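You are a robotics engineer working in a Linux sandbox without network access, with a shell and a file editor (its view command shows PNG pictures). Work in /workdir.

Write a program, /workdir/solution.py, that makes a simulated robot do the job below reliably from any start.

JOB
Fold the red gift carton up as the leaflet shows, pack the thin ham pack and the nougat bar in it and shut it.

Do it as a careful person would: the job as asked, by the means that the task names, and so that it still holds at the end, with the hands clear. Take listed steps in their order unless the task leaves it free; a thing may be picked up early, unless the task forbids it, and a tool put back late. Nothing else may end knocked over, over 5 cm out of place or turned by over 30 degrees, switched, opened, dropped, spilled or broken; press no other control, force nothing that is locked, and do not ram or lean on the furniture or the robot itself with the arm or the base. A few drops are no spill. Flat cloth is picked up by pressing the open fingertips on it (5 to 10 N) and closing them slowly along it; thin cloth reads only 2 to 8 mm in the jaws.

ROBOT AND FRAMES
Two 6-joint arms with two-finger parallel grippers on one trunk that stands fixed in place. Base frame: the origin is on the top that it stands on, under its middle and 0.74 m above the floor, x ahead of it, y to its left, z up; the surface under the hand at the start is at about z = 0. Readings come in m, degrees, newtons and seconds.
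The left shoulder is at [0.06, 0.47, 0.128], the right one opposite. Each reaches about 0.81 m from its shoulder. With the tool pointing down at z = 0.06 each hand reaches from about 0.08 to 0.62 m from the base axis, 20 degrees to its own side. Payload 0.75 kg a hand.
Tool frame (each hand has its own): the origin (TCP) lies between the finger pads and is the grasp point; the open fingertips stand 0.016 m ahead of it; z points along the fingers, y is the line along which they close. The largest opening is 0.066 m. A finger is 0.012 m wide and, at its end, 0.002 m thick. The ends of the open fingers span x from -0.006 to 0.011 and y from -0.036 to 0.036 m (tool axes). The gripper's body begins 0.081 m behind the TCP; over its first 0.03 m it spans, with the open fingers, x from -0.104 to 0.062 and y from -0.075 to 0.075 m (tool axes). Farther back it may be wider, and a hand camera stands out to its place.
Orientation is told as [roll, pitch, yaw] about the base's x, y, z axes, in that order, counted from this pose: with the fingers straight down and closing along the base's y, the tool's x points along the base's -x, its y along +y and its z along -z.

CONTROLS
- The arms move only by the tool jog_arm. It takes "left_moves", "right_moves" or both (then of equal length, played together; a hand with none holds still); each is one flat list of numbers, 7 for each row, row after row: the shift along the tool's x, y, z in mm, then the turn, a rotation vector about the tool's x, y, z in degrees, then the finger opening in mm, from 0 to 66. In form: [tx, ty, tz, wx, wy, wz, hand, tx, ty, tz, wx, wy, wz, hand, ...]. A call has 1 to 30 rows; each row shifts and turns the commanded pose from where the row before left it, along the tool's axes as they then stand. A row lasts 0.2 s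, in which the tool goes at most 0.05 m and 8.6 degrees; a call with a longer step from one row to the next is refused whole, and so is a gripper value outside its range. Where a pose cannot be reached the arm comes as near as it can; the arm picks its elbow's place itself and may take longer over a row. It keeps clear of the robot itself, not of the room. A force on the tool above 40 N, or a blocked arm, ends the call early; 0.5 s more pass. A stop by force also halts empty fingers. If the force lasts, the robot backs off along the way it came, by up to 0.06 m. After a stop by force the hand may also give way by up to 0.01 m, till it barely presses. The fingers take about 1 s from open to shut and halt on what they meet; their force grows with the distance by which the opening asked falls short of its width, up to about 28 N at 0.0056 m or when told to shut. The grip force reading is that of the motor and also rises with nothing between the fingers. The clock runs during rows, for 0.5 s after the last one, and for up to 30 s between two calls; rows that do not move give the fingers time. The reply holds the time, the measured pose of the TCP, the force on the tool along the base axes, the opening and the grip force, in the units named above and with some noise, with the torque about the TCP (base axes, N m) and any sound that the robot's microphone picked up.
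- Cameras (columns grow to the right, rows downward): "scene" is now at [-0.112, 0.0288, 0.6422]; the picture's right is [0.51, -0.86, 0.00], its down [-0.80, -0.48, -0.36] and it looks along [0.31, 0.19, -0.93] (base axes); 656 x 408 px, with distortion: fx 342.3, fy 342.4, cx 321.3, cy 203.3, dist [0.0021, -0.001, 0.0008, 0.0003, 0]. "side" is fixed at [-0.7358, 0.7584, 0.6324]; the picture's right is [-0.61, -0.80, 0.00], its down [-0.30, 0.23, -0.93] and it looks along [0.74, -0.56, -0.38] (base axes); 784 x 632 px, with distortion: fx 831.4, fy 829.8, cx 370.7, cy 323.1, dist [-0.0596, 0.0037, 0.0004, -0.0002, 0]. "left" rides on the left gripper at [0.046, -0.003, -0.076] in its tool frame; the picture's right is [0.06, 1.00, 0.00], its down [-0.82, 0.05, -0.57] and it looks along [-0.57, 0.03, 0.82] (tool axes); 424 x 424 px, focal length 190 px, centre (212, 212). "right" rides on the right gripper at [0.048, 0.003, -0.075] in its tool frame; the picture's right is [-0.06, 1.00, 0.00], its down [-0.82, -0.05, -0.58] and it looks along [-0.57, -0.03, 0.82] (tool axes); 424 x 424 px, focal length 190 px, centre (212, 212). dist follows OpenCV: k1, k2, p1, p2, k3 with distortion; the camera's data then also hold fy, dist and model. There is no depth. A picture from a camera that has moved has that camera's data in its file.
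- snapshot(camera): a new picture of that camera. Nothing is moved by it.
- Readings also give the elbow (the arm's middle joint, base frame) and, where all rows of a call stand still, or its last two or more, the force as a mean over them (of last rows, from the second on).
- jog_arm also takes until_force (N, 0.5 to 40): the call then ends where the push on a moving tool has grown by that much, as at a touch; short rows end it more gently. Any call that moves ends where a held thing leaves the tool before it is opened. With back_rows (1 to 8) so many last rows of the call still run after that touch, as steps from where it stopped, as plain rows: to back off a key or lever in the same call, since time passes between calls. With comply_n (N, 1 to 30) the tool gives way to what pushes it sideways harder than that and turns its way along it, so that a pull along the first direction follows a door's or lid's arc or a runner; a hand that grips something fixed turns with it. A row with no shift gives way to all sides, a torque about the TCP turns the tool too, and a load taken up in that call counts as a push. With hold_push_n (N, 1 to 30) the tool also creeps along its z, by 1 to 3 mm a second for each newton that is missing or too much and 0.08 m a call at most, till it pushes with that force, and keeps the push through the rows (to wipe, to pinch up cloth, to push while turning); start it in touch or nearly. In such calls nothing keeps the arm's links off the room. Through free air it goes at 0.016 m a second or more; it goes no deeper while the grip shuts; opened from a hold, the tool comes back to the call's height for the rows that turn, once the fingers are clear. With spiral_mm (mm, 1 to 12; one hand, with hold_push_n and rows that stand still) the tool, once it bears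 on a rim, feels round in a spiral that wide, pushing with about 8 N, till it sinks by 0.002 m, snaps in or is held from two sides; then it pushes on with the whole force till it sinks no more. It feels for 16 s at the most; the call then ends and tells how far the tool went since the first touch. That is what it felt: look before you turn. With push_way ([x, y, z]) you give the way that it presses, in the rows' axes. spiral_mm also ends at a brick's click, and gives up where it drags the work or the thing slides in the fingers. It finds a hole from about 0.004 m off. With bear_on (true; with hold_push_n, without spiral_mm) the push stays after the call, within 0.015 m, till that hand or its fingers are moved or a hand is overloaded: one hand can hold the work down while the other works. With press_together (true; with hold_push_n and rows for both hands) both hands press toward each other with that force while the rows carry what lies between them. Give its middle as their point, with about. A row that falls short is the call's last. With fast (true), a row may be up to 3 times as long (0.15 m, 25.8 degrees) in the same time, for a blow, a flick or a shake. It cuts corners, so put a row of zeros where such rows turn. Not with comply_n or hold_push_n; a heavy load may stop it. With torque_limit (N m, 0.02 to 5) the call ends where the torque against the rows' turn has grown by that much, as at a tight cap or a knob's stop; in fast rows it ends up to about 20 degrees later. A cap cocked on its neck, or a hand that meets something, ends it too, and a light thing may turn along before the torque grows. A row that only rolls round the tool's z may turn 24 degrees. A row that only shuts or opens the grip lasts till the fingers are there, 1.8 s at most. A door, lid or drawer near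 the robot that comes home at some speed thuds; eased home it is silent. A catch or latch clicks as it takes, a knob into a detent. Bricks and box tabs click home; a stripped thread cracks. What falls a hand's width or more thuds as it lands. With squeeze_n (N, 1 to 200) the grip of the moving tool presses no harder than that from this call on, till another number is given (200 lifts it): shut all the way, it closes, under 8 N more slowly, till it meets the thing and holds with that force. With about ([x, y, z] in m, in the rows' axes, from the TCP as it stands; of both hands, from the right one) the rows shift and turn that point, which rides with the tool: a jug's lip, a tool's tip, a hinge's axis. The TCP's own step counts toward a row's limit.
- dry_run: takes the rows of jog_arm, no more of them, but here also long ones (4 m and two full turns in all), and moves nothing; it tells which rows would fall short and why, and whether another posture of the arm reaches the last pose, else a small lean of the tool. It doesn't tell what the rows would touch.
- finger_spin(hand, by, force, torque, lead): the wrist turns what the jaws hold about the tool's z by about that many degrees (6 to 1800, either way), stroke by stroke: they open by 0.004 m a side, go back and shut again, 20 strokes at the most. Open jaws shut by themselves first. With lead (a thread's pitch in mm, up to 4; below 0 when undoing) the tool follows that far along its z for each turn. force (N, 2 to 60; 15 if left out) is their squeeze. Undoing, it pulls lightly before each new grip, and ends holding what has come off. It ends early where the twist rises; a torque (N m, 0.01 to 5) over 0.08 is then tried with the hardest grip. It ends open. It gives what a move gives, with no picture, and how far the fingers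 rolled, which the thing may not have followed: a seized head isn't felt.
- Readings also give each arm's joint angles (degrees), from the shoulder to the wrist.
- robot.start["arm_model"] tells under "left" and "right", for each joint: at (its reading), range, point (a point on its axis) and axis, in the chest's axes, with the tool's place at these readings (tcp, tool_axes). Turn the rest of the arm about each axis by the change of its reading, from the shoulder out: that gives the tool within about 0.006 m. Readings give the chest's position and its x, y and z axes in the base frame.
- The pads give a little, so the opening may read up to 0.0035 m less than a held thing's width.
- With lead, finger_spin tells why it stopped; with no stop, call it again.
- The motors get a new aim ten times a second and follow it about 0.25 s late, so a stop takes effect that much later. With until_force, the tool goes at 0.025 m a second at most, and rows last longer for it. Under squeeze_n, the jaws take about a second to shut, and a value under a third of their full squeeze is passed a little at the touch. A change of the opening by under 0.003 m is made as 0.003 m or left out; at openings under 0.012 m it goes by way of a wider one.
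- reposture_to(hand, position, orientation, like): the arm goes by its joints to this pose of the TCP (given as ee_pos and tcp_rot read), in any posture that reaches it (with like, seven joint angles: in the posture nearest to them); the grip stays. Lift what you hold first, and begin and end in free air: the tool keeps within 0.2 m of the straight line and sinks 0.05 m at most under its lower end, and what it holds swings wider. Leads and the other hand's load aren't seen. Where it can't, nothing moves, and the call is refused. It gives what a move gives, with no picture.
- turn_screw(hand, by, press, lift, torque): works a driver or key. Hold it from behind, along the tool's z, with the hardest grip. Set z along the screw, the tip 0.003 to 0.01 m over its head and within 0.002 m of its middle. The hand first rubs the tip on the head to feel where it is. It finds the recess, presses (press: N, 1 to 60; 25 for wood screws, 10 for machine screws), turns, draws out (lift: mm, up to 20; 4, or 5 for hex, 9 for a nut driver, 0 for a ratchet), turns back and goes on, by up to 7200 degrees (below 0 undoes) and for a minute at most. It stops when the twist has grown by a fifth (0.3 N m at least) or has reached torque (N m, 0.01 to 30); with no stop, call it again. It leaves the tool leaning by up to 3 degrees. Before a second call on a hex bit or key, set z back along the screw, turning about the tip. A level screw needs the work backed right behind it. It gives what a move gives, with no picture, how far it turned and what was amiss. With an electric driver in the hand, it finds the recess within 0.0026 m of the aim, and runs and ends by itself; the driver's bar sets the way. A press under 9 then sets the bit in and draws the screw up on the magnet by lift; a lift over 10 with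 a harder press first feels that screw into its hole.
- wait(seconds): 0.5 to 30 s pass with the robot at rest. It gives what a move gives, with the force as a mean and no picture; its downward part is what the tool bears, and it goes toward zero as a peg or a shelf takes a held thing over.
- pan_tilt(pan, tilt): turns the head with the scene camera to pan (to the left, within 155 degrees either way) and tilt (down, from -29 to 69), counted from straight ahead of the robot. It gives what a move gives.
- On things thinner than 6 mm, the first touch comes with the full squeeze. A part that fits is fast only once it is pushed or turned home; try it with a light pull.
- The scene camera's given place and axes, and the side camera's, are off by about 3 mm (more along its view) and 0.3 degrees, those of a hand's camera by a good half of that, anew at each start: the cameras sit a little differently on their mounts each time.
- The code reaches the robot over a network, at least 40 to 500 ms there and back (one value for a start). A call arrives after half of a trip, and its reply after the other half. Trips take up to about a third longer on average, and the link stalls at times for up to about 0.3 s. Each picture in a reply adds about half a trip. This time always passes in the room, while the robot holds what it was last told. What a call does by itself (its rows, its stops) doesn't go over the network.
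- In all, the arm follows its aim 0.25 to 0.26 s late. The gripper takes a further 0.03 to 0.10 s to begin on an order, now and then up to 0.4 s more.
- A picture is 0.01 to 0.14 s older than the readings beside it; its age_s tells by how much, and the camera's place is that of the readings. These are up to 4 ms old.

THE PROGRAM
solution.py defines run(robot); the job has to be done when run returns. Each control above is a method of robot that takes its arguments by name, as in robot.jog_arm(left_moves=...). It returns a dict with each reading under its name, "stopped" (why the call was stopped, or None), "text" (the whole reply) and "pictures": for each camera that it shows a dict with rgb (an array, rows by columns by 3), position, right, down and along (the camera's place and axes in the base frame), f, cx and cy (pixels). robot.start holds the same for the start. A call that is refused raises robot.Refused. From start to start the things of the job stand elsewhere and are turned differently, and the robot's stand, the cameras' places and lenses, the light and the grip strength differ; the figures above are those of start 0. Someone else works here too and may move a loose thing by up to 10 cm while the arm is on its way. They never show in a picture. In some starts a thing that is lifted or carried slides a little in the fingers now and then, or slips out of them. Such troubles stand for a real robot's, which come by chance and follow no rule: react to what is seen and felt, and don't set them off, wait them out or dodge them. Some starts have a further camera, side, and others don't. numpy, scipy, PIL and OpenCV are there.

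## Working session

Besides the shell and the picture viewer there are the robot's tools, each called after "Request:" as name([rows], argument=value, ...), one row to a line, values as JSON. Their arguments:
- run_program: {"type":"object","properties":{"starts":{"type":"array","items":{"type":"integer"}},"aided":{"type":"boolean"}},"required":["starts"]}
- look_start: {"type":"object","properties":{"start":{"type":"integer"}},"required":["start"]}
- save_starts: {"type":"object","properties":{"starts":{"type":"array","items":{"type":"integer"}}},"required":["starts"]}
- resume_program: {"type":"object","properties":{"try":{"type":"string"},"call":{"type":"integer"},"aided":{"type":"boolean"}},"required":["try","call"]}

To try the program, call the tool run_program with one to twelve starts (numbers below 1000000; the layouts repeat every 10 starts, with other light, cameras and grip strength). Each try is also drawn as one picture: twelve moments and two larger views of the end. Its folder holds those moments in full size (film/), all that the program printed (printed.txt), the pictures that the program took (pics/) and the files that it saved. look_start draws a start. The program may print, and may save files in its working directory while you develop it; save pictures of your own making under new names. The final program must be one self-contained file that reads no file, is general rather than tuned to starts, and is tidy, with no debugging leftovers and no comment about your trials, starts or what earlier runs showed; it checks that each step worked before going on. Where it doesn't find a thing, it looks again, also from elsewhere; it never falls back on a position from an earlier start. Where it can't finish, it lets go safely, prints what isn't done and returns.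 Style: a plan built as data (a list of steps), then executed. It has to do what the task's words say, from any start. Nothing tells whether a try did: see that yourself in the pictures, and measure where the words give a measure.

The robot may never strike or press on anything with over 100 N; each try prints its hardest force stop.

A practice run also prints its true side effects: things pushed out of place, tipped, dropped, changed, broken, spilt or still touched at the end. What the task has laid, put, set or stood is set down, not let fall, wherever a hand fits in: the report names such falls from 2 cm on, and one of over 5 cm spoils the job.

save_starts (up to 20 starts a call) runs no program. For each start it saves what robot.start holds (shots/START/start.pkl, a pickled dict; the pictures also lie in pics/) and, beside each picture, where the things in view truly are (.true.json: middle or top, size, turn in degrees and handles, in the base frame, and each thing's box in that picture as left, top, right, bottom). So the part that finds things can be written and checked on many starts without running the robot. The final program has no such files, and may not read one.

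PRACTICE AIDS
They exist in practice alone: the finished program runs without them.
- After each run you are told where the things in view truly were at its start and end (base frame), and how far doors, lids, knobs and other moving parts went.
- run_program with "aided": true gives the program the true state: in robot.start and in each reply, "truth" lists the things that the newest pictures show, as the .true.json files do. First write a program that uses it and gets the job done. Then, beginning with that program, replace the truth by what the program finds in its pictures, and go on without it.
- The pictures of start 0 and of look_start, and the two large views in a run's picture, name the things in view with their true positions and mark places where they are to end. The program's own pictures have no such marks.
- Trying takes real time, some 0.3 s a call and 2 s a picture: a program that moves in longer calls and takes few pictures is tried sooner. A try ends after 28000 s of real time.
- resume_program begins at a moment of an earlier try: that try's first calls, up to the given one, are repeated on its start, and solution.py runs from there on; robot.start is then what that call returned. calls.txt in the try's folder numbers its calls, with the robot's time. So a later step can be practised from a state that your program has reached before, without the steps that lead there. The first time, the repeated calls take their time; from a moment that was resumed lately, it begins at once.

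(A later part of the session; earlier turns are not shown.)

```bash
cd /workdir && ls && wc -l src/*.py
```

```text
aid.py
cal1.py
cal2.py
crop.py
dev.py
dev2.py
dev3.py
geo.py
keep
kin.py
last.sh
lib.py
log.txt
mk.sh
mock.py
mont.py
old
pics
plot.py
r.py
res.py
runs
s1.py
s2.py
s3.py
search.py
shots
show.py
solution.py
src
start0
tmpl.py
v
vis0.py
w0.py
w1.py
w2.py
w3.py
x1.py
x2.py
x3.py
x4.py
x5.py
  332 src/a_motion.py
  286 src/b_vision.py
  167 src/c_cell.py
  199 src/d_table.py
  348 src/e_fold.py
   69 src/f_plan.py
 1401 total
```

```bash
cd /workdir && cat src/a_motion.py
```

```text
"""Fold the gift carton, pack the ham and the nougat in it, and shut it.

Lengths are in mm, angles in degrees and forces in N unless a name says otherwise.
The carton's frame has its origin under the middle of the floor panel, x along the
long walls, y toward the lid and z up.
"""
import re
from copy import copy
from dataclasses import dataclass, replace
from itertools import islice

import cv2
import numpy as np
from scipy.optimize import least_squares
from scipy.spatial.transform import Rotation

LEFT, RIGHT = "left", "right"
OTHER = {LEFT: RIGHT, RIGHT: LEFT}
SIDE = {LEFT: -1, RIGHT: 1}


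class Failed(Exception):
    """A step could not be carried out."""


# ---------------------------------------------------------------- geometry

def turn(x=0.0, y=0.0, z=0.0):
    """Matrix of a rotation vector in degrees."""
    return cv2.Rodrigues(np.radians([float(x), float(y), float(z)]))[0]


def turn_vector(matrix):
    return np.degrees(Rotation.from_matrix(matrix).as_rotvec())


def cos(angle):
    return np.cos(np.radians(angle))


def sin(angle):
    return np.sin(np.radians(angle))


def wrap(angle):
    return (angle + 180.0) % 360.0 - 180.0


def azimuth(vector):
    return np.degrees(np.arctan2(vector[1], vector[0]))


def on_table(place, point=(0.0, 0.0, 0.0)):
    """Where a point of a thing at `place` (x, y, yaw) is."""
    return np.array([place[0], place[1], 0.0]) + np.asarray(point) @ turn(z=place[2]).T


def apart(place, other):
    """The distance and the angle between two places."""
    return np.hypot(place[0] - other[0], place[1] - other[1]), abs(wrap(place[2] - other[2]))


def aim(camera, lean=0.0, toward=0.0):
    """Tool axes: fingers down, the hand camera on the side `camera` (an azimuth),
    then the gripper's body leant by `lean` toward the azimuth `toward`."""
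    return (turn(-lean * sin(toward), lean * cos(toward), 0) @ turn(z=camera)
            @ np.diag([1.0, -1.0, -1.0]))


def tilt(camera, out, front):
    """Tool axes with the gripper's body leant outward and toward the front."""
    return aim(camera, np.hypot(out, front), azimuth((out, -front)))


def rolled(roll, out):
    """Tool axes leant outward, the jaws' line then turned about the lid's hinge."""
    return turn(x=roll) @ aim(0, out, 0)


# ---------------------------------------------------------------- the arms

SHOULDER = {LEFT: np.array([60.0, 470.0, 128.0]), RIGHT: np.array([60.0, -470.0, 128.0])}
UPPER_ARM, FOREARM, HAND_LENGTH = np.array([60.0, 0.0, 300.0]), 300.0, 199.7
FLANGE = np.array([[0.0, 0.0, 1.0], [0.0, 1.0, 0.0], [-1.0, 0.0, 0.0]])
POINTING_DOWN = np.diag([-1.0, 1.0, -1.0])
FINGERTIP = np.array([3.0, 0.0, 16.0])
OPEN = 66.0
JOINT_SIGN = {LEFT: np.array([-1, 1, 1, -1, 1, -1]), RIGHT: np.ones(6)}
JOINT_LOW = np.array([-172.0, -101.0, 5.0, -172.0, -102.0, -172.0])
JOINT_HIGH = np.array([172.0, 67.0, 175.0, 172.0, 123.0, 172.0])
STIFFNESS = np.radians([108.0, 250.0, 255.0, 53.0, 104.0, 25.0])   # N m per degree
FRICTION_LAG = np.array([0.31, 0.08, 0.48, 0.19, 0.12, 0.32])
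LAG_PER_LOAD = np.array([0.0, 0.147, 0.0, 0.0, 0.0, 0.0])


def chain(hand, q):
    """Fingertip, tool axes, joint axes and joint places for the joint angles q."""
    waist = turn(z=q[0])
    upper = waist @ turn(y=q[1])
    fore = upper @ turn(y=q[2] - 90)
    rolled = fore @ turn(x=q[3])
    bent = rolled @ turn(y=q[4])
    axes = bent @ turn(x=q[5]) @ FLANGE
    shoulder = SHOULDER[hand]
    elbow = shoulder + upper @ UPPER_ARM
    wrist = elbow + fore[:, 0] * FOREARM
    tip = wrist + axes[:, 2] * HAND_LENGTH + axes @ FINGERTIP
    joint_axes = np.array([waist[:, 2], waist[:, 1], waist[:, 1], fore[:, 0], rolled[:, 1], bent[:, 0]])
    return tip, axes, joint_axes, np.array([shoulder, shoulder, elbow, wrist, wrist, wrist])


def forward(hand, q):
    return chain(hand, q)[:2]


def inverse(hand, tip, axes, near):
    """The joint angles within range that are nearest to `near`, or None."""
    wrist = tip - axes @ FINGERTIP - axes[:, 2] * HAND_LENGTH - SHOULDER[hand]
    upper = np.linalg.norm(UPPER_ARM)
    crook = np.degrees(np.arctan2(UPPER_ARM[0], UPPER_ARM[2]))
    stretch = (wrist @ wrist - upper ** 2 - FOREARM ** 2) / (2 * upper * FOREARM)
    if abs(stretch) > 0.985:
        return None
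    bend = np.degrees(np.arccos(stretch))
    q0 = azimuth(wrist)
    q1 = np.degrees(np.arctan2(np.hypot(*wrist[:2]), wrist[2])
                    - np.arctan2(FOREARM * sin(bend), upper + FOREARM * stretch)) - crook
    q2 = bend + crook
    m = (turn(z=q0) @ turn(y=q1 + q2 - 90)).T @ axes @ FLANGE.T
    found = []
    for s in (1, -1):
        q = np.r_[q0, q1, q2, np.degrees([np.arctan2(s * m[1, 0], -s * m[2, 0]),
                                          s * np.arccos(np.clip(m[0, 0], -1, 1)),
                                          np.arctan2(s * m[0, 1], s * m[0, 2])])]
        if np.all(q > JOINT_LOW) and np.all(q < JOINT_HIGH):
            found.append(q)
    return min(found, key=lambda q: np.abs(q - near).sum(), default=None)


def joint_loads(hand, q, push):
    """Joint torques (N m): from the arm's own weight, and from pushing with the fingertip."""
    tip, axes, joint_axes, places = chain(hand, q)
    shoulder, elbow, wrist = places[0], places[2], places[3]
    centres = np.array([(shoulder + elbow) / 2, (elbow + wrist) / 2, wrist + 0.15 * (elbow - wrist),
                        wrist + 40 * axes[:, 2], tip - axes @ [28, 0, 121]])
    weights = np.array([3.98, 2.84, 1.99, 1.42, 3.41])
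    carried = np.arange(1, 6)[None, :] >= np.arange(6)[:, None]
    levers = np.cross(joint_axes[:, None], centres[None] - places[:, None]) / 1000
    return -(levers[..., 2] * carried) @ weights, np.cross(joint_axes, tip - places) @ push / 1000


@dataclass
class To:
    """A waypoint; what is left out stays as it was.

    With `jaw` (a direction) the point is that of the fingertip on that side, not the
    middle between the two. `push` is the force to bear on whatever is there. `free`
    goes there by the joints instead of along a straight line.
    """
    point: object = None
    axes: object = None
    gap: float = None
    push: object = None
    jaw: object = None
    speed: float = 130.0
    seconds: float = 0.0
    free: bool = False


class Arm:
    """One arm: its calibration, its aim, and the rows that take it to a new aim."""

    def __init__(self, hand, reading):
        self.hand = hand
        self.offset = np.zeros(6)       # true joint angles less the read ones
        self.gap = min(OPEN, 1000 * reading[hand + "_gripper_width"])
        self.adopt(reading)

    def read_pose(self, reading):
        axes = Rotation.from_euler("xyz", reading[self.hand + "_tcp_rot"], degrees=True).as_matrix()
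        axes = axes @ POINTING_DOWN
        return 1000 * np.array(reading[self.hand + "_ee_pos"]) + axes @ FINGERTIP, axes

    def read_joints(self, reading):
        coarse = np.delete(reading[self.hand + "_joint angles"], 2) * JOINT_SIGN[self.hand]
        fine = inverse(self.hand, *self.read_pose(reading), coarse)
        return coarse if fine is None or np.abs(fine - coarse).max() > 2 else fine

    def adopt(self, reading):
        """Take the measured pose as the aim, as the robot does after a stop."""
        self.q = self.read_joints(reading) + self.offset
        self.sent = self.read_pose(reading)
        self.lag, self.push = np.zeros(6), np.zeros(3)

    def command(self, q, push):
        """The pose to ask for so that the soft arm comes to q and pushes as wanted."""
        weight, pushing = joint_loads(self.hand, q, push)
        lag = (FRICTION_LAG + LAG_PER_LOAD * np.abs(weight)) * self.lag
        return forward(self.hand, q - self.offset + lag + (pushing - weight) / STIFFNESS)

    def poses_to(self, tip, axes, gap, push, way):
        """The poses to ask for, one for each row, on the way to a new aim."""
        tip0, axes0 = forward(self.hand, self.q)
        q0, gap0, push0 = self.q, self.gap, self.push
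        twist = turn_vector(axes0.T @ axes)
        goal = inverse(self.hand, tip, axes, q0)
        if goal is None:
            raise Failed(f"the {self.hand} hand cannot reach {tip.round()}")
        if way.free:
            change = np.abs(goal - q0)
            count = max(change[:3].sum() / 4, change[1:].sum() / 9, np.linalg.norm(twist) / 6)
        else:
            count = np.linalg.norm(twist) / min(7, way.speed / 8)
        count = max(count, np.linalg.norm(tip - tip0) / (0.2 * way.speed),
                    np.linalg.norm(push - push0) / 7, way.seconds / 0.2, 1)
        count = int(np.ceil(count - 1e-6))
        poses = []
        for share in np.arange(1, count + 1) / count:
            if way.free:
                q = q0 + share * (goal - q0)
            else:
                q = inverse(self.hand, tip0 + share * (tip - tip0), axes0 @ turn(*(share * twist)), self.q)
                if q is None or np.abs(q - self.q).max() > 40:
                    raise Failed(f"the {self.hand} hand has no straight way to {tip.round()}")
            self.lag = np.clip(self.lag + (q - self.q) / 0.08, -1, 1)
            self.q, self.gap, self.push = q, gap0 + share * (gap - gap0), push0 + share * (push - push0)
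            poses.append((*self.command(q, self.push), self.gap))
        return poses

    def row_toward(self, tip, axes, gap):
        """One row from the last pose sent toward this one, and whether it gets there."""
        tip0, axes0 = self.sent
        centre0 = tip0 - axes0 @ FINGERTIP
        shift, twist = tip - axes @ FINGERTIP - centre0, turn_vector(axes0.T @ axes)
        count = int(max(np.linalg.norm(shift) / 49, np.linalg.norm(twist) / 8.5)) + 1
        axes = axes0 @ turn(*(twist / count))
        self.sent = centre0 + shift / count + axes @ FINGERTIP, axes
        return [round(float(value), 4) for value in (*(axes0.T @ shift / count), *(twist / count), gap)], count == 1


class Rig:
    """Both arms, moved in a frame on the table.

    In the carton's frame the left hand's waypoints are mirrored, so that +x is each
    hand's own side and one set of figures serves both ends of the carton.
    """

    def __init__(self, robot):
        self.robot = robot
        self.reading, self.clicks = robot.start, 0
        self.arms = {hand: Arm(hand, robot.start) for hand in SIDE}
        self.use_frame()

    def use_frame(self, place=(0.0, 0.0, 0.0), mirrored=False):
        self.origin = on_table(place)
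        self.frame = {hand: turn(z=place[2]) @ np.diag([SIDE[hand] if mirrored else 1, 1, 1]) for hand in SIDE}

    def to_base(self, hand, point, axes):
        frame = self.frame[hand]
        return self.origin + frame @ point, frame @ axes @ np.diag([1, round(np.linalg.det(frame)), 1])

    def to_frame(self, hand, point, axes):
        frame = self.frame[hand]
        return frame.T @ (point - self.origin), frame.T @ axes @ np.diag([1, round(np.linalg.det(frame)), 1])

    def pose(self, hand):
        """The middle between the fingertips and the tool's axes, by the latest reading."""
        arm = self.arms[hand]
        return self.to_frame(hand, *forward(hand, arm.read_joints(self.reading) + arm.offset))

    def width(self, hand):
        return 1000 * self.reading[hand + "_gripper_width"]

    def plan(self, hand, ways):
        """An arm as it is after the waypoints, and the poses that take it through them."""
        arm, poses = copy(self.arms[hand]), []
        for way in ways:
            tip, axes = self.to_frame(hand, *forward(hand, arm.q))
            axes = axes if way.axes is None else way.axes
            gap = arm.gap if way.gap is None else way.gap
            push = arm.push if way.push is None else self.frame[hand] @ np.array(way.push, float)
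            if way.point is not None:
                tip = np.array(way.point, float)
                if way.jaw is not None:
                    tip -= axes[:, 1] * np.sign(axes[:, 1] @ way.jaw) * gap / 2
            poses += arm.poses_to(*self.to_base(hand, tip, axes), gap, push, way)
        return arm, poses

    def can_move(self, hand, *ways):
        try:
            self.plan(hand, ways)
        except Failed:
            return False
        return True

    def move(self, hand, *ways, carrying=False, **options):
        """Play the waypoints. Card that leaves the fingers is no reason to stop, unless `carrying`."""
        arm, poses = self.plan(hand, ways)
        self.arms[hand], done = arm, 0
        while done < len(poses):
            rows, aims = [], []
            while done < len(poses) and len(aims) < 30:
                row, arrived = arm.row_toward(*poses[done])
                rows += row
                aims.append(done)
                done += arrived
            self.note(self.robot.jog_arm(**{hand + "_moves": rows}, **options))
            stopped = self.reading["stopped"]
            row = re.search(r"row (\d+).*left the tool", stopped or "")
            if row and not carrying:
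                arm.sent, done = arm.read_pose(self.reading), aims[min(int(row[1]), len(aims)) - 1]
            elif stopped:
                arm.adopt(self.reading)
                raise Failed(f"a move was stopped ({stopped})")

    def note(self, reading):
        self.reading = reading
        self.clicks += len(re.findall(r"heard:.*click", reading["text"]))

    def pause(self, seconds):
        self.note(self.robot.wait(seconds=seconds))

    def anchor(self, hand):
        """Give a hand in free air an absolute aim, from which its rows then count."""
        arm = self.arms[hand]
        arm.adopt(self.reading)
        tip, axes = arm.command(arm.q, arm.push)
        self.note(self.robot.reposture_to(
            hand=hand, position=list((tip - axes @ FINGERTIP) / 1000),
            orientation=list(Rotation.from_matrix(axes @ POINTING_DOWN).as_euler("xyz", degrees=True)),
            like=list(self.reading[hand + "_joint angles"])))
        arm.sent = tip, axes
```

```bash
cd /workdir && cat src/b_vision.py
```

```text
# ---------------------------------------------------------------- pictures

CARD_REDNESS, GREY_REDNESS = 0.27, 0.065


def tones(rgb):
    """Brightness and redness, weighted so that the two tell about as much."""
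    red, green = rgb[..., 0], rgb[..., 1]
    return np.dstack([0.3 * green, 200 * (red - green) / (red + green + 10)])


class Picture:
    """A picture, balanced on the table's colour, with the place of its camera."""

    def __init__(self, data):
        self.position = 1000 * np.array(data["position"])
        self.axes = Rotation.from_matrix(np.column_stack([data[k] for k in ("right", "down", "along")])).as_matrix()
        self.focal = np.array([data["f"], data.get("fy", data["f"])])
        self.centre = np.array([data["cx"], data["cy"]])
        self.distortion = data.get("dist", np.zeros(5))
        self.rgb = cv2.GaussianBlur(data["rgb"].astype(np.float32), (0, 0), 0.7)
        red, green = self.rgb[..., 0], self.rgb[..., 1]
        redness = (red - green) / (red + green + 10)
        wood = (redness > 0.07) & (redness < 0.22) & (green > 50) & (red < 240)
        ratio = np.median(red[wood] / green[wood]) if wood.mean() > 0.02 else 1.32
        burnt = red > 245
        red *= 1.32 / ratio
        self.excess = red - 1.32 * green
        redness = (red - green) / (red + green + 10)
        self.tones = tones(self.rgb)
        self.card = (redness > CARD_REDNESS).astype(np.float32)
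        self.wood = ((redness > GREY_REDNESS) & (redness <= CARD_REDNESS)).astype(np.float32)
        bare = (redness > GREY_REDNESS) | (green > 140)
        self.clear = (bare & (redness <= CARD_REDNESS) & ~(burnt & (redness > 0.18))).astype(np.float32)

    def moved(self, shift, twist, pivot):
        """The same picture with its camera turned about a point and shifted."""
        picture, rotation = copy(self), turn(*twist)
        picture.position = pivot + rotation @ (self.position - pivot) + shift
        picture.axes = rotation @ self.axes
        return picture

    def project(self, points):
        seen = (points - self.position) @ self.axes
        x, y = np.moveaxis(np.clip(seen[..., :2] / np.maximum(seen[..., 2:], 5), -8, 8), -1, 0)
        k1, k2, p1, p2, k3 = self.distortion
        r = np.minimum(x * x + y * y, 3)
        gain = 1 + r * (k1 + r * (k2 + r * k3))
        return self.centre + self.focal * np.stack([x * gain + 2 * p1 * x * y + p2 * (r + 2 * x * x),
                                                    y * gain + 2 * p2 * x * y + p1 * (r + 2 * y * y)], -1)

    def from_above(self, layer, middle, yaw, half, step):
        """A layer of the picture as it lies on a level plane round `middle`."""
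        grid = np.meshgrid(np.arange(-half[0], half[0] + 0.01, step), np.arange(-half[1], half[1] + 0.01, step), [0.0])
        pixels = self.project(np.stack(grid, -1)[:, :, 0] @ turn(z=yaw).T + middle)
        return sample(layer, pixels)


def sample(layer, pixels):
    return cv2.remap(layer, pixels.astype(np.float32), None, cv2.INTER_LINEAR)


def overlap(image, template):
    return cv2.matchTemplate(image, template, cv2.TM_CCORR)


def likeness(image, template):
    """Correlation with the template, marked down where the pattern is much fainter."""
    strength = cv2.matchTemplate(image, template, cv2.TM_CCOEFF) / np.sum((template - template.mean((0, 1))) ** 2)
    return cv2.matchTemplate(image, template, cv2.TM_CCOEFF_NORMED) * np.clip(strength / 0.6, 0, 1)


def search(picture, layer, template, step, middle, reach, yaws, match):
    """Score and place (x, y, yaw) of the best match of a template seen from above."""
    reach = step * np.ceil(reach / step)
    half = reach + step * (np.array(template.shape[1::-1]) - 1) / 2
    best = (-np.inf, None)
    for yaw in yaws:
        _, score, _, peak = cv2.minMaxLoc(match(picture.from_above(layer, middle, yaw, half, step), template))
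        if score > best[0]:
            spot = middle[:2] + turn(z=yaw)[:2, :2] @ (step * np.array(peak) - reach)
            best = score, np.array([*spot, wrap(yaw)])
    return best


# ---------------------------------------------------------------- the carton

CARD = 3.0
MIDDLE = np.array([0.0, 45.0, 0.0])     # of the flat blank


def lay_out_panels():
    """Each panel's parent, a point and the axis of its hinge, and its outline on the flat blank."""
    def whole(half):
        return half + [(-x, y) for x, y in reversed(half)]

    panels = {
        "floor": (None, (0, 43.5), (-1, 0), whole([(85.6, -43.5), (85.6, 43.5)])),
        "front": ("floor", (0, -43.5), (-1, 0),
                  whole([(3, -86), (8.5, -90), (11, -96.4), (82.3, -96.4), (82.3, -43.5)])),
        "back": (None, (0, 43.5), (1, 0), whole([(82.3, 43.5), (82.3, 96.5)])),
        "lid": ("back", (0, 96.5), (1, 0), whole([(74.3, 96.5), (74.3, 180.3)])),
        "tuck": ("lid", (0, 180.3), (1, 0),
                 whole([(69.8, 180.3), (69.8, 206), (68.2, 213), (64.5, 219.5), (57, 225.5), (45, 228)])),
    }
    ear = [(82.3, 47), (118, 47), (122.2, 52), (122.2, 78.5), (97, 93.8), (82.3, 95)]
    wing = [(74.3, 99), (82.8, 101), (90.8, 104.5), (98.5, 110.5), (108.5, 120.8), (118.5, 135.5),
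            (118.3, 158.8), (74.3, 174.5)]
    for hand, side in SIDE.items():
        for name, parent, outline in (
                ("front ear", "front", [(x, -y) for x, y in ear]), ("back ear", "back", ear), ("wing", "lid", wing),
                ("outer wall", "floor", [(85.6, -45), (138.7, -45), (138.7, 45), (85.6, 45)]),
                ("wall top", f"{hand} outer wall", [(138.7, -41), (145.5, -41), (145.5, 41), (138.7, 41)]),
                ("inner wall", f"{hand} wall top", [(145.5, -41), (196.8, -37.8), (196.8, 37.8), (145.5, 41)])):
            panels[f"{hand} {name}"] = (parent, (side * outline[0][0], 0), (0, -side),
                                        [(side * x, y) for x, y in outline])
    return panels


PANELS = lay_out_panels()
PLACE = ("x", "y", "yaw")
CAMERA = ("shift x", "shift y", "shift z", "twist x", "twist y", "twist z")


def flat_blank(place):
    """A shape: the carton's place, the angle at each panel's hinge, and a correction of the camera."""
    return {**dict.fromkeys((*PANELS, *CAMERA), 0.0), **dict(zip(PLACE, place))}


def place_of(shape):
    return np.array([shape[key] for key in PLACE])


def rim(outline):
    """Points along an outline, each with a second one a millimetre farther out."""
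    corners = np.array(outline, float)
    edges = np.roll(corners, -1, 0) - corners
    sense = np.sign(np.sum(corners[:, 0] * edges[:, 1] - corners[:, 1] * edges[:, 0]))
    points = []
    for corner, edge in zip(corners, edges):
        length = np.linalg.norm(edge)
        count, along = int(length / 5) + 1, edge / length
        for share in (np.arange(count) + 0.5) / count:
            points.append(corner + share * edge + [[0, 0], [sense * along[1], -sense * along[0]], along])
    return np.array(points)


RIMS = {name: rim(panel[3]) for name, panel in PANELS.items()}


def faces(shape, picture, outlines):
    """Where the given points of each panel lie, on the face that looks toward the camera."""
    poses, found = {None: (turn(z=shape["yaw"]), np.array([shape["x"], shape["y"], 0.0]))}, []
    for name, (parent, point, axis, _) in PANELS.items():
        rotation, origin = poses[parent]
        hinge, pivot = turn(axis[0] * shape[name], axis[1] * shape[name]), np.array([*point, CARD / 2])
        rotation, origin = poses[name] = rotation @ hinge, origin + rotation @ (pivot - hinge @ pivot)
        upper = rotation[:, 2] @ (picture.position - origin) > CARD / 2
        found.append(outlines[name] @ rotation[:, :2].T + origin + rotation[:, 2] * CARD * upper)
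    return found


def silhouette(shape, picture, scale=1):
    mask = np.zeros(np.multiply(picture.card.shape, scale), np.uint8)
    for face in faces(shape, picture, {name: np.array(panel[3]) for name, panel in PANELS.items()}):
        cv2.fillPoly(mask, [np.round(8 * scale * picture.project(face)).astype(np.int32)], 1, shift=3)
    return mask


def agreement(shape, picture):
    """Card less bare table within the shape's silhouette, in square millimetres."""
    pixel = np.linalg.norm(picture.position - [shape["x"], shape["y"], 0]) / picture.focal[0]
    return pixel ** 2 * np.sum(silhouette(shape, picture) * (picture.card - picture.clear))


def corrected(picture, shape):
    change = np.array([shape[key] for key in CAMERA])
    return picture.moved(change[:3], change[3:], picture.position)


def find_edges(shape, picture, reach):
    """For the rim points on the silhouette: index, normal, and the nearest edge of red card.

    Also gives how many of them aren't hidden by a hand.
    """
    picture = corrected(picture, shape)
    points = np.concatenate(faces(shape, picture, RIMS))
    at, outward, along = np.moveaxis(picture.project(points), 1, 0)
    normal = (along - at) @ [[0, -1], [1, 0]]
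    normal /= np.linalg.norm(normal, axis=1, keepdims=True) + 1e-9
    normal *= np.sign(np.sum(normal * (outward - at), 1, keepdims=True))
    scale = 4
    inside = sample(silhouette(shape, picture, scale).astype(np.float32),
                    scale * (at[:, None] + normal[:, None] * np.array([-3, -1.5, 0.6, 2, 4])[:, None]))
    chosen = np.flatnonzero((inside[:, :2].min(1) > 0.5) & (inside[:, 2:].max(1) < 0.5))
    if len(chosen) == 0:
        return chosen, normal[chosen], at[chosen], 0
    at, normal = at[chosen], normal[chosen]
    steps = np.arange(-reach, reach + 0.1, 0.5)

    def profile(layer, shift):
        return sample(layer, at[:, None] + normal[:, None] * (steps[:, None] + shift))

    fall = profile(picture.excess, -1) - profile(picture.excess, 1)
    likely = fall * (profile(picture.card, -2) > 0.5) * (profile(picture.clear, 3) + profile(picture.clear, 4) > 1)
    likely[:, 1:-1] *= fall[:, 1:-1] >= np.maximum(fall[:, :-2], fall[:, 2:])
    peak = np.argmax((likely * np.exp(-(steps / reach / 1.5) ** 2))[:, 1:-1], 1) + 1
    rows = np.arange(len(peak))
    before, top, after = (fall[rows, peak + i] for i in (-1, 0, 1))
    good = likely[rows, peak] > 6
    offset = steps[peak] + 0.25 * (before - after) / np.minimum(before - 2 * top + after, -1e-6)
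    known = picture.card + picture.clear
    in_view = np.minimum(profile(known, -2), profile(known, 4))[:, len(steps) // 2] > 0.9
    return chosen[good], normal[good], (at + normal * offset[:, None])[good], np.sum(in_view | good)


def fit(shape, pictures, spreads, reaches=(7, 4, 2.5, 2)):
    """Fit the figures named in `spreads` to the carton's outline.

    Gives the new shape, the number of rim points that lie on an edge, and their share
    of those in view.
    """
    def changed(steps):
        return {**shape, **{key: shape[key] + step * spreads[key] for key, step in zip(spreads, steps)}}

    def misses(steps):
        trial, found = changed(steps), []
        for picture, (chosen, normal, edge, _) in zip(pictures, edges):
            picture = corrected(picture, trial)
            points = np.concatenate(faces(trial, picture, RIMS))[chosen, 0]
            found.append(np.sum((picture.project(points) - edge) * normal, 1))
        return np.concatenate(found)

    steps = np.zeros(len(spreads))
    for reach in reaches:
        edges = [find_edges(changed(steps), picture, reach) for picture in pictures]
        for _ in range(3):
            miss = misses(steps)
            slopes = np.array([(misses(steps + 0.01 * unit) - miss) / 0.01 for unit in np.eye(len(steps))])
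            weighted = slopes / (1 + (4 * miss / reach) ** 2)
            steps -= np.linalg.solve(weighted @ slopes.T + np.eye(len(steps)), weighted @ miss + steps)
    on_edge = np.sum(np.abs(misses(steps)) < 1)
    return changed(steps), on_edge, on_edge / max(1, sum(edge[3] for edge in edges))


def find_carton(shape, picture, reach, turning, step=5.0):
    """The shape shifted by up to `reach` and turned by up to `turning` to where it fits best."""
    middle, best = np.array([shape["x"], shape["y"], CARD]), (-np.inf, None)
    for yaw in shape["yaw"] + np.arange(-turning, turning + 1, 5):
        mask = silhouette({**shape, "yaw": yaw}, picture).astype(np.float32)
        template = picture.from_above(mask, middle, 0, (280, 280), step)
        score, spot = search(picture, picture.card - picture.clear, template, step, middle, reach, [0], overlap)
        if score > best[0]:
            best = score, {**shape, "x": spot[0], "y": spot[1], "yaw": wrap(yaw)}
    return best[1]


# ---------------------------------------------------------------- the goods

@dataclass(frozen=True)
class Goods:
    """A thing to pack: its size, and its top as coloured patches (x from, x to, y from, y to)."""
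    name: str
    size: tuple
    patches: tuple

    def template(self, step, margin):
        half = step * np.round((np.array(self.size[:2]) / 2 + margin) / step)
        x, y = np.meshgrid(np.arange(-half[0], half[0] + 0.01, step / 4), np.arange(-half[1], half[1] + 0.01, step / 4))
        image = np.full((*x.shape, 3), (100, 76, 56), np.float32)
        for (x0, x1, y0, y1), colour in self.patches:
            image[(x > x0) & (x < x1) & (y > y0) & (y < y1)] = colour
        return tones(cv2.GaussianBlur(image, (0, 0), 3)[::4, ::4])

    def find(self, picture, middle, reach, yaws, step, margin=8):
        """Score and place of the best likeness round `middle`, a point at the height of its top."""
        return search(picture, picture.tones, self.template(step, margin), step, np.array(middle, float), reach, yaws,
                      likeness)


HAM = Goods("ham pack", (110, 38, 17), (((-55, 55, -18, 18), (135, 55, 55)), ((-53, 53, 12, 18), (195, 175, 150)),
                                        ((-18, 18, -14, 12), (55, 50, 45))))
NOUGAT = Goods("nougat bar", (115, 34, 16), (((-57, 57, -17, 17), (205, 195, 170)),
                                             ((-57, -27, -17, 17), (55, 100, 55)), ((-18, 51, -9, 11), (175, 145, 125))))
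```

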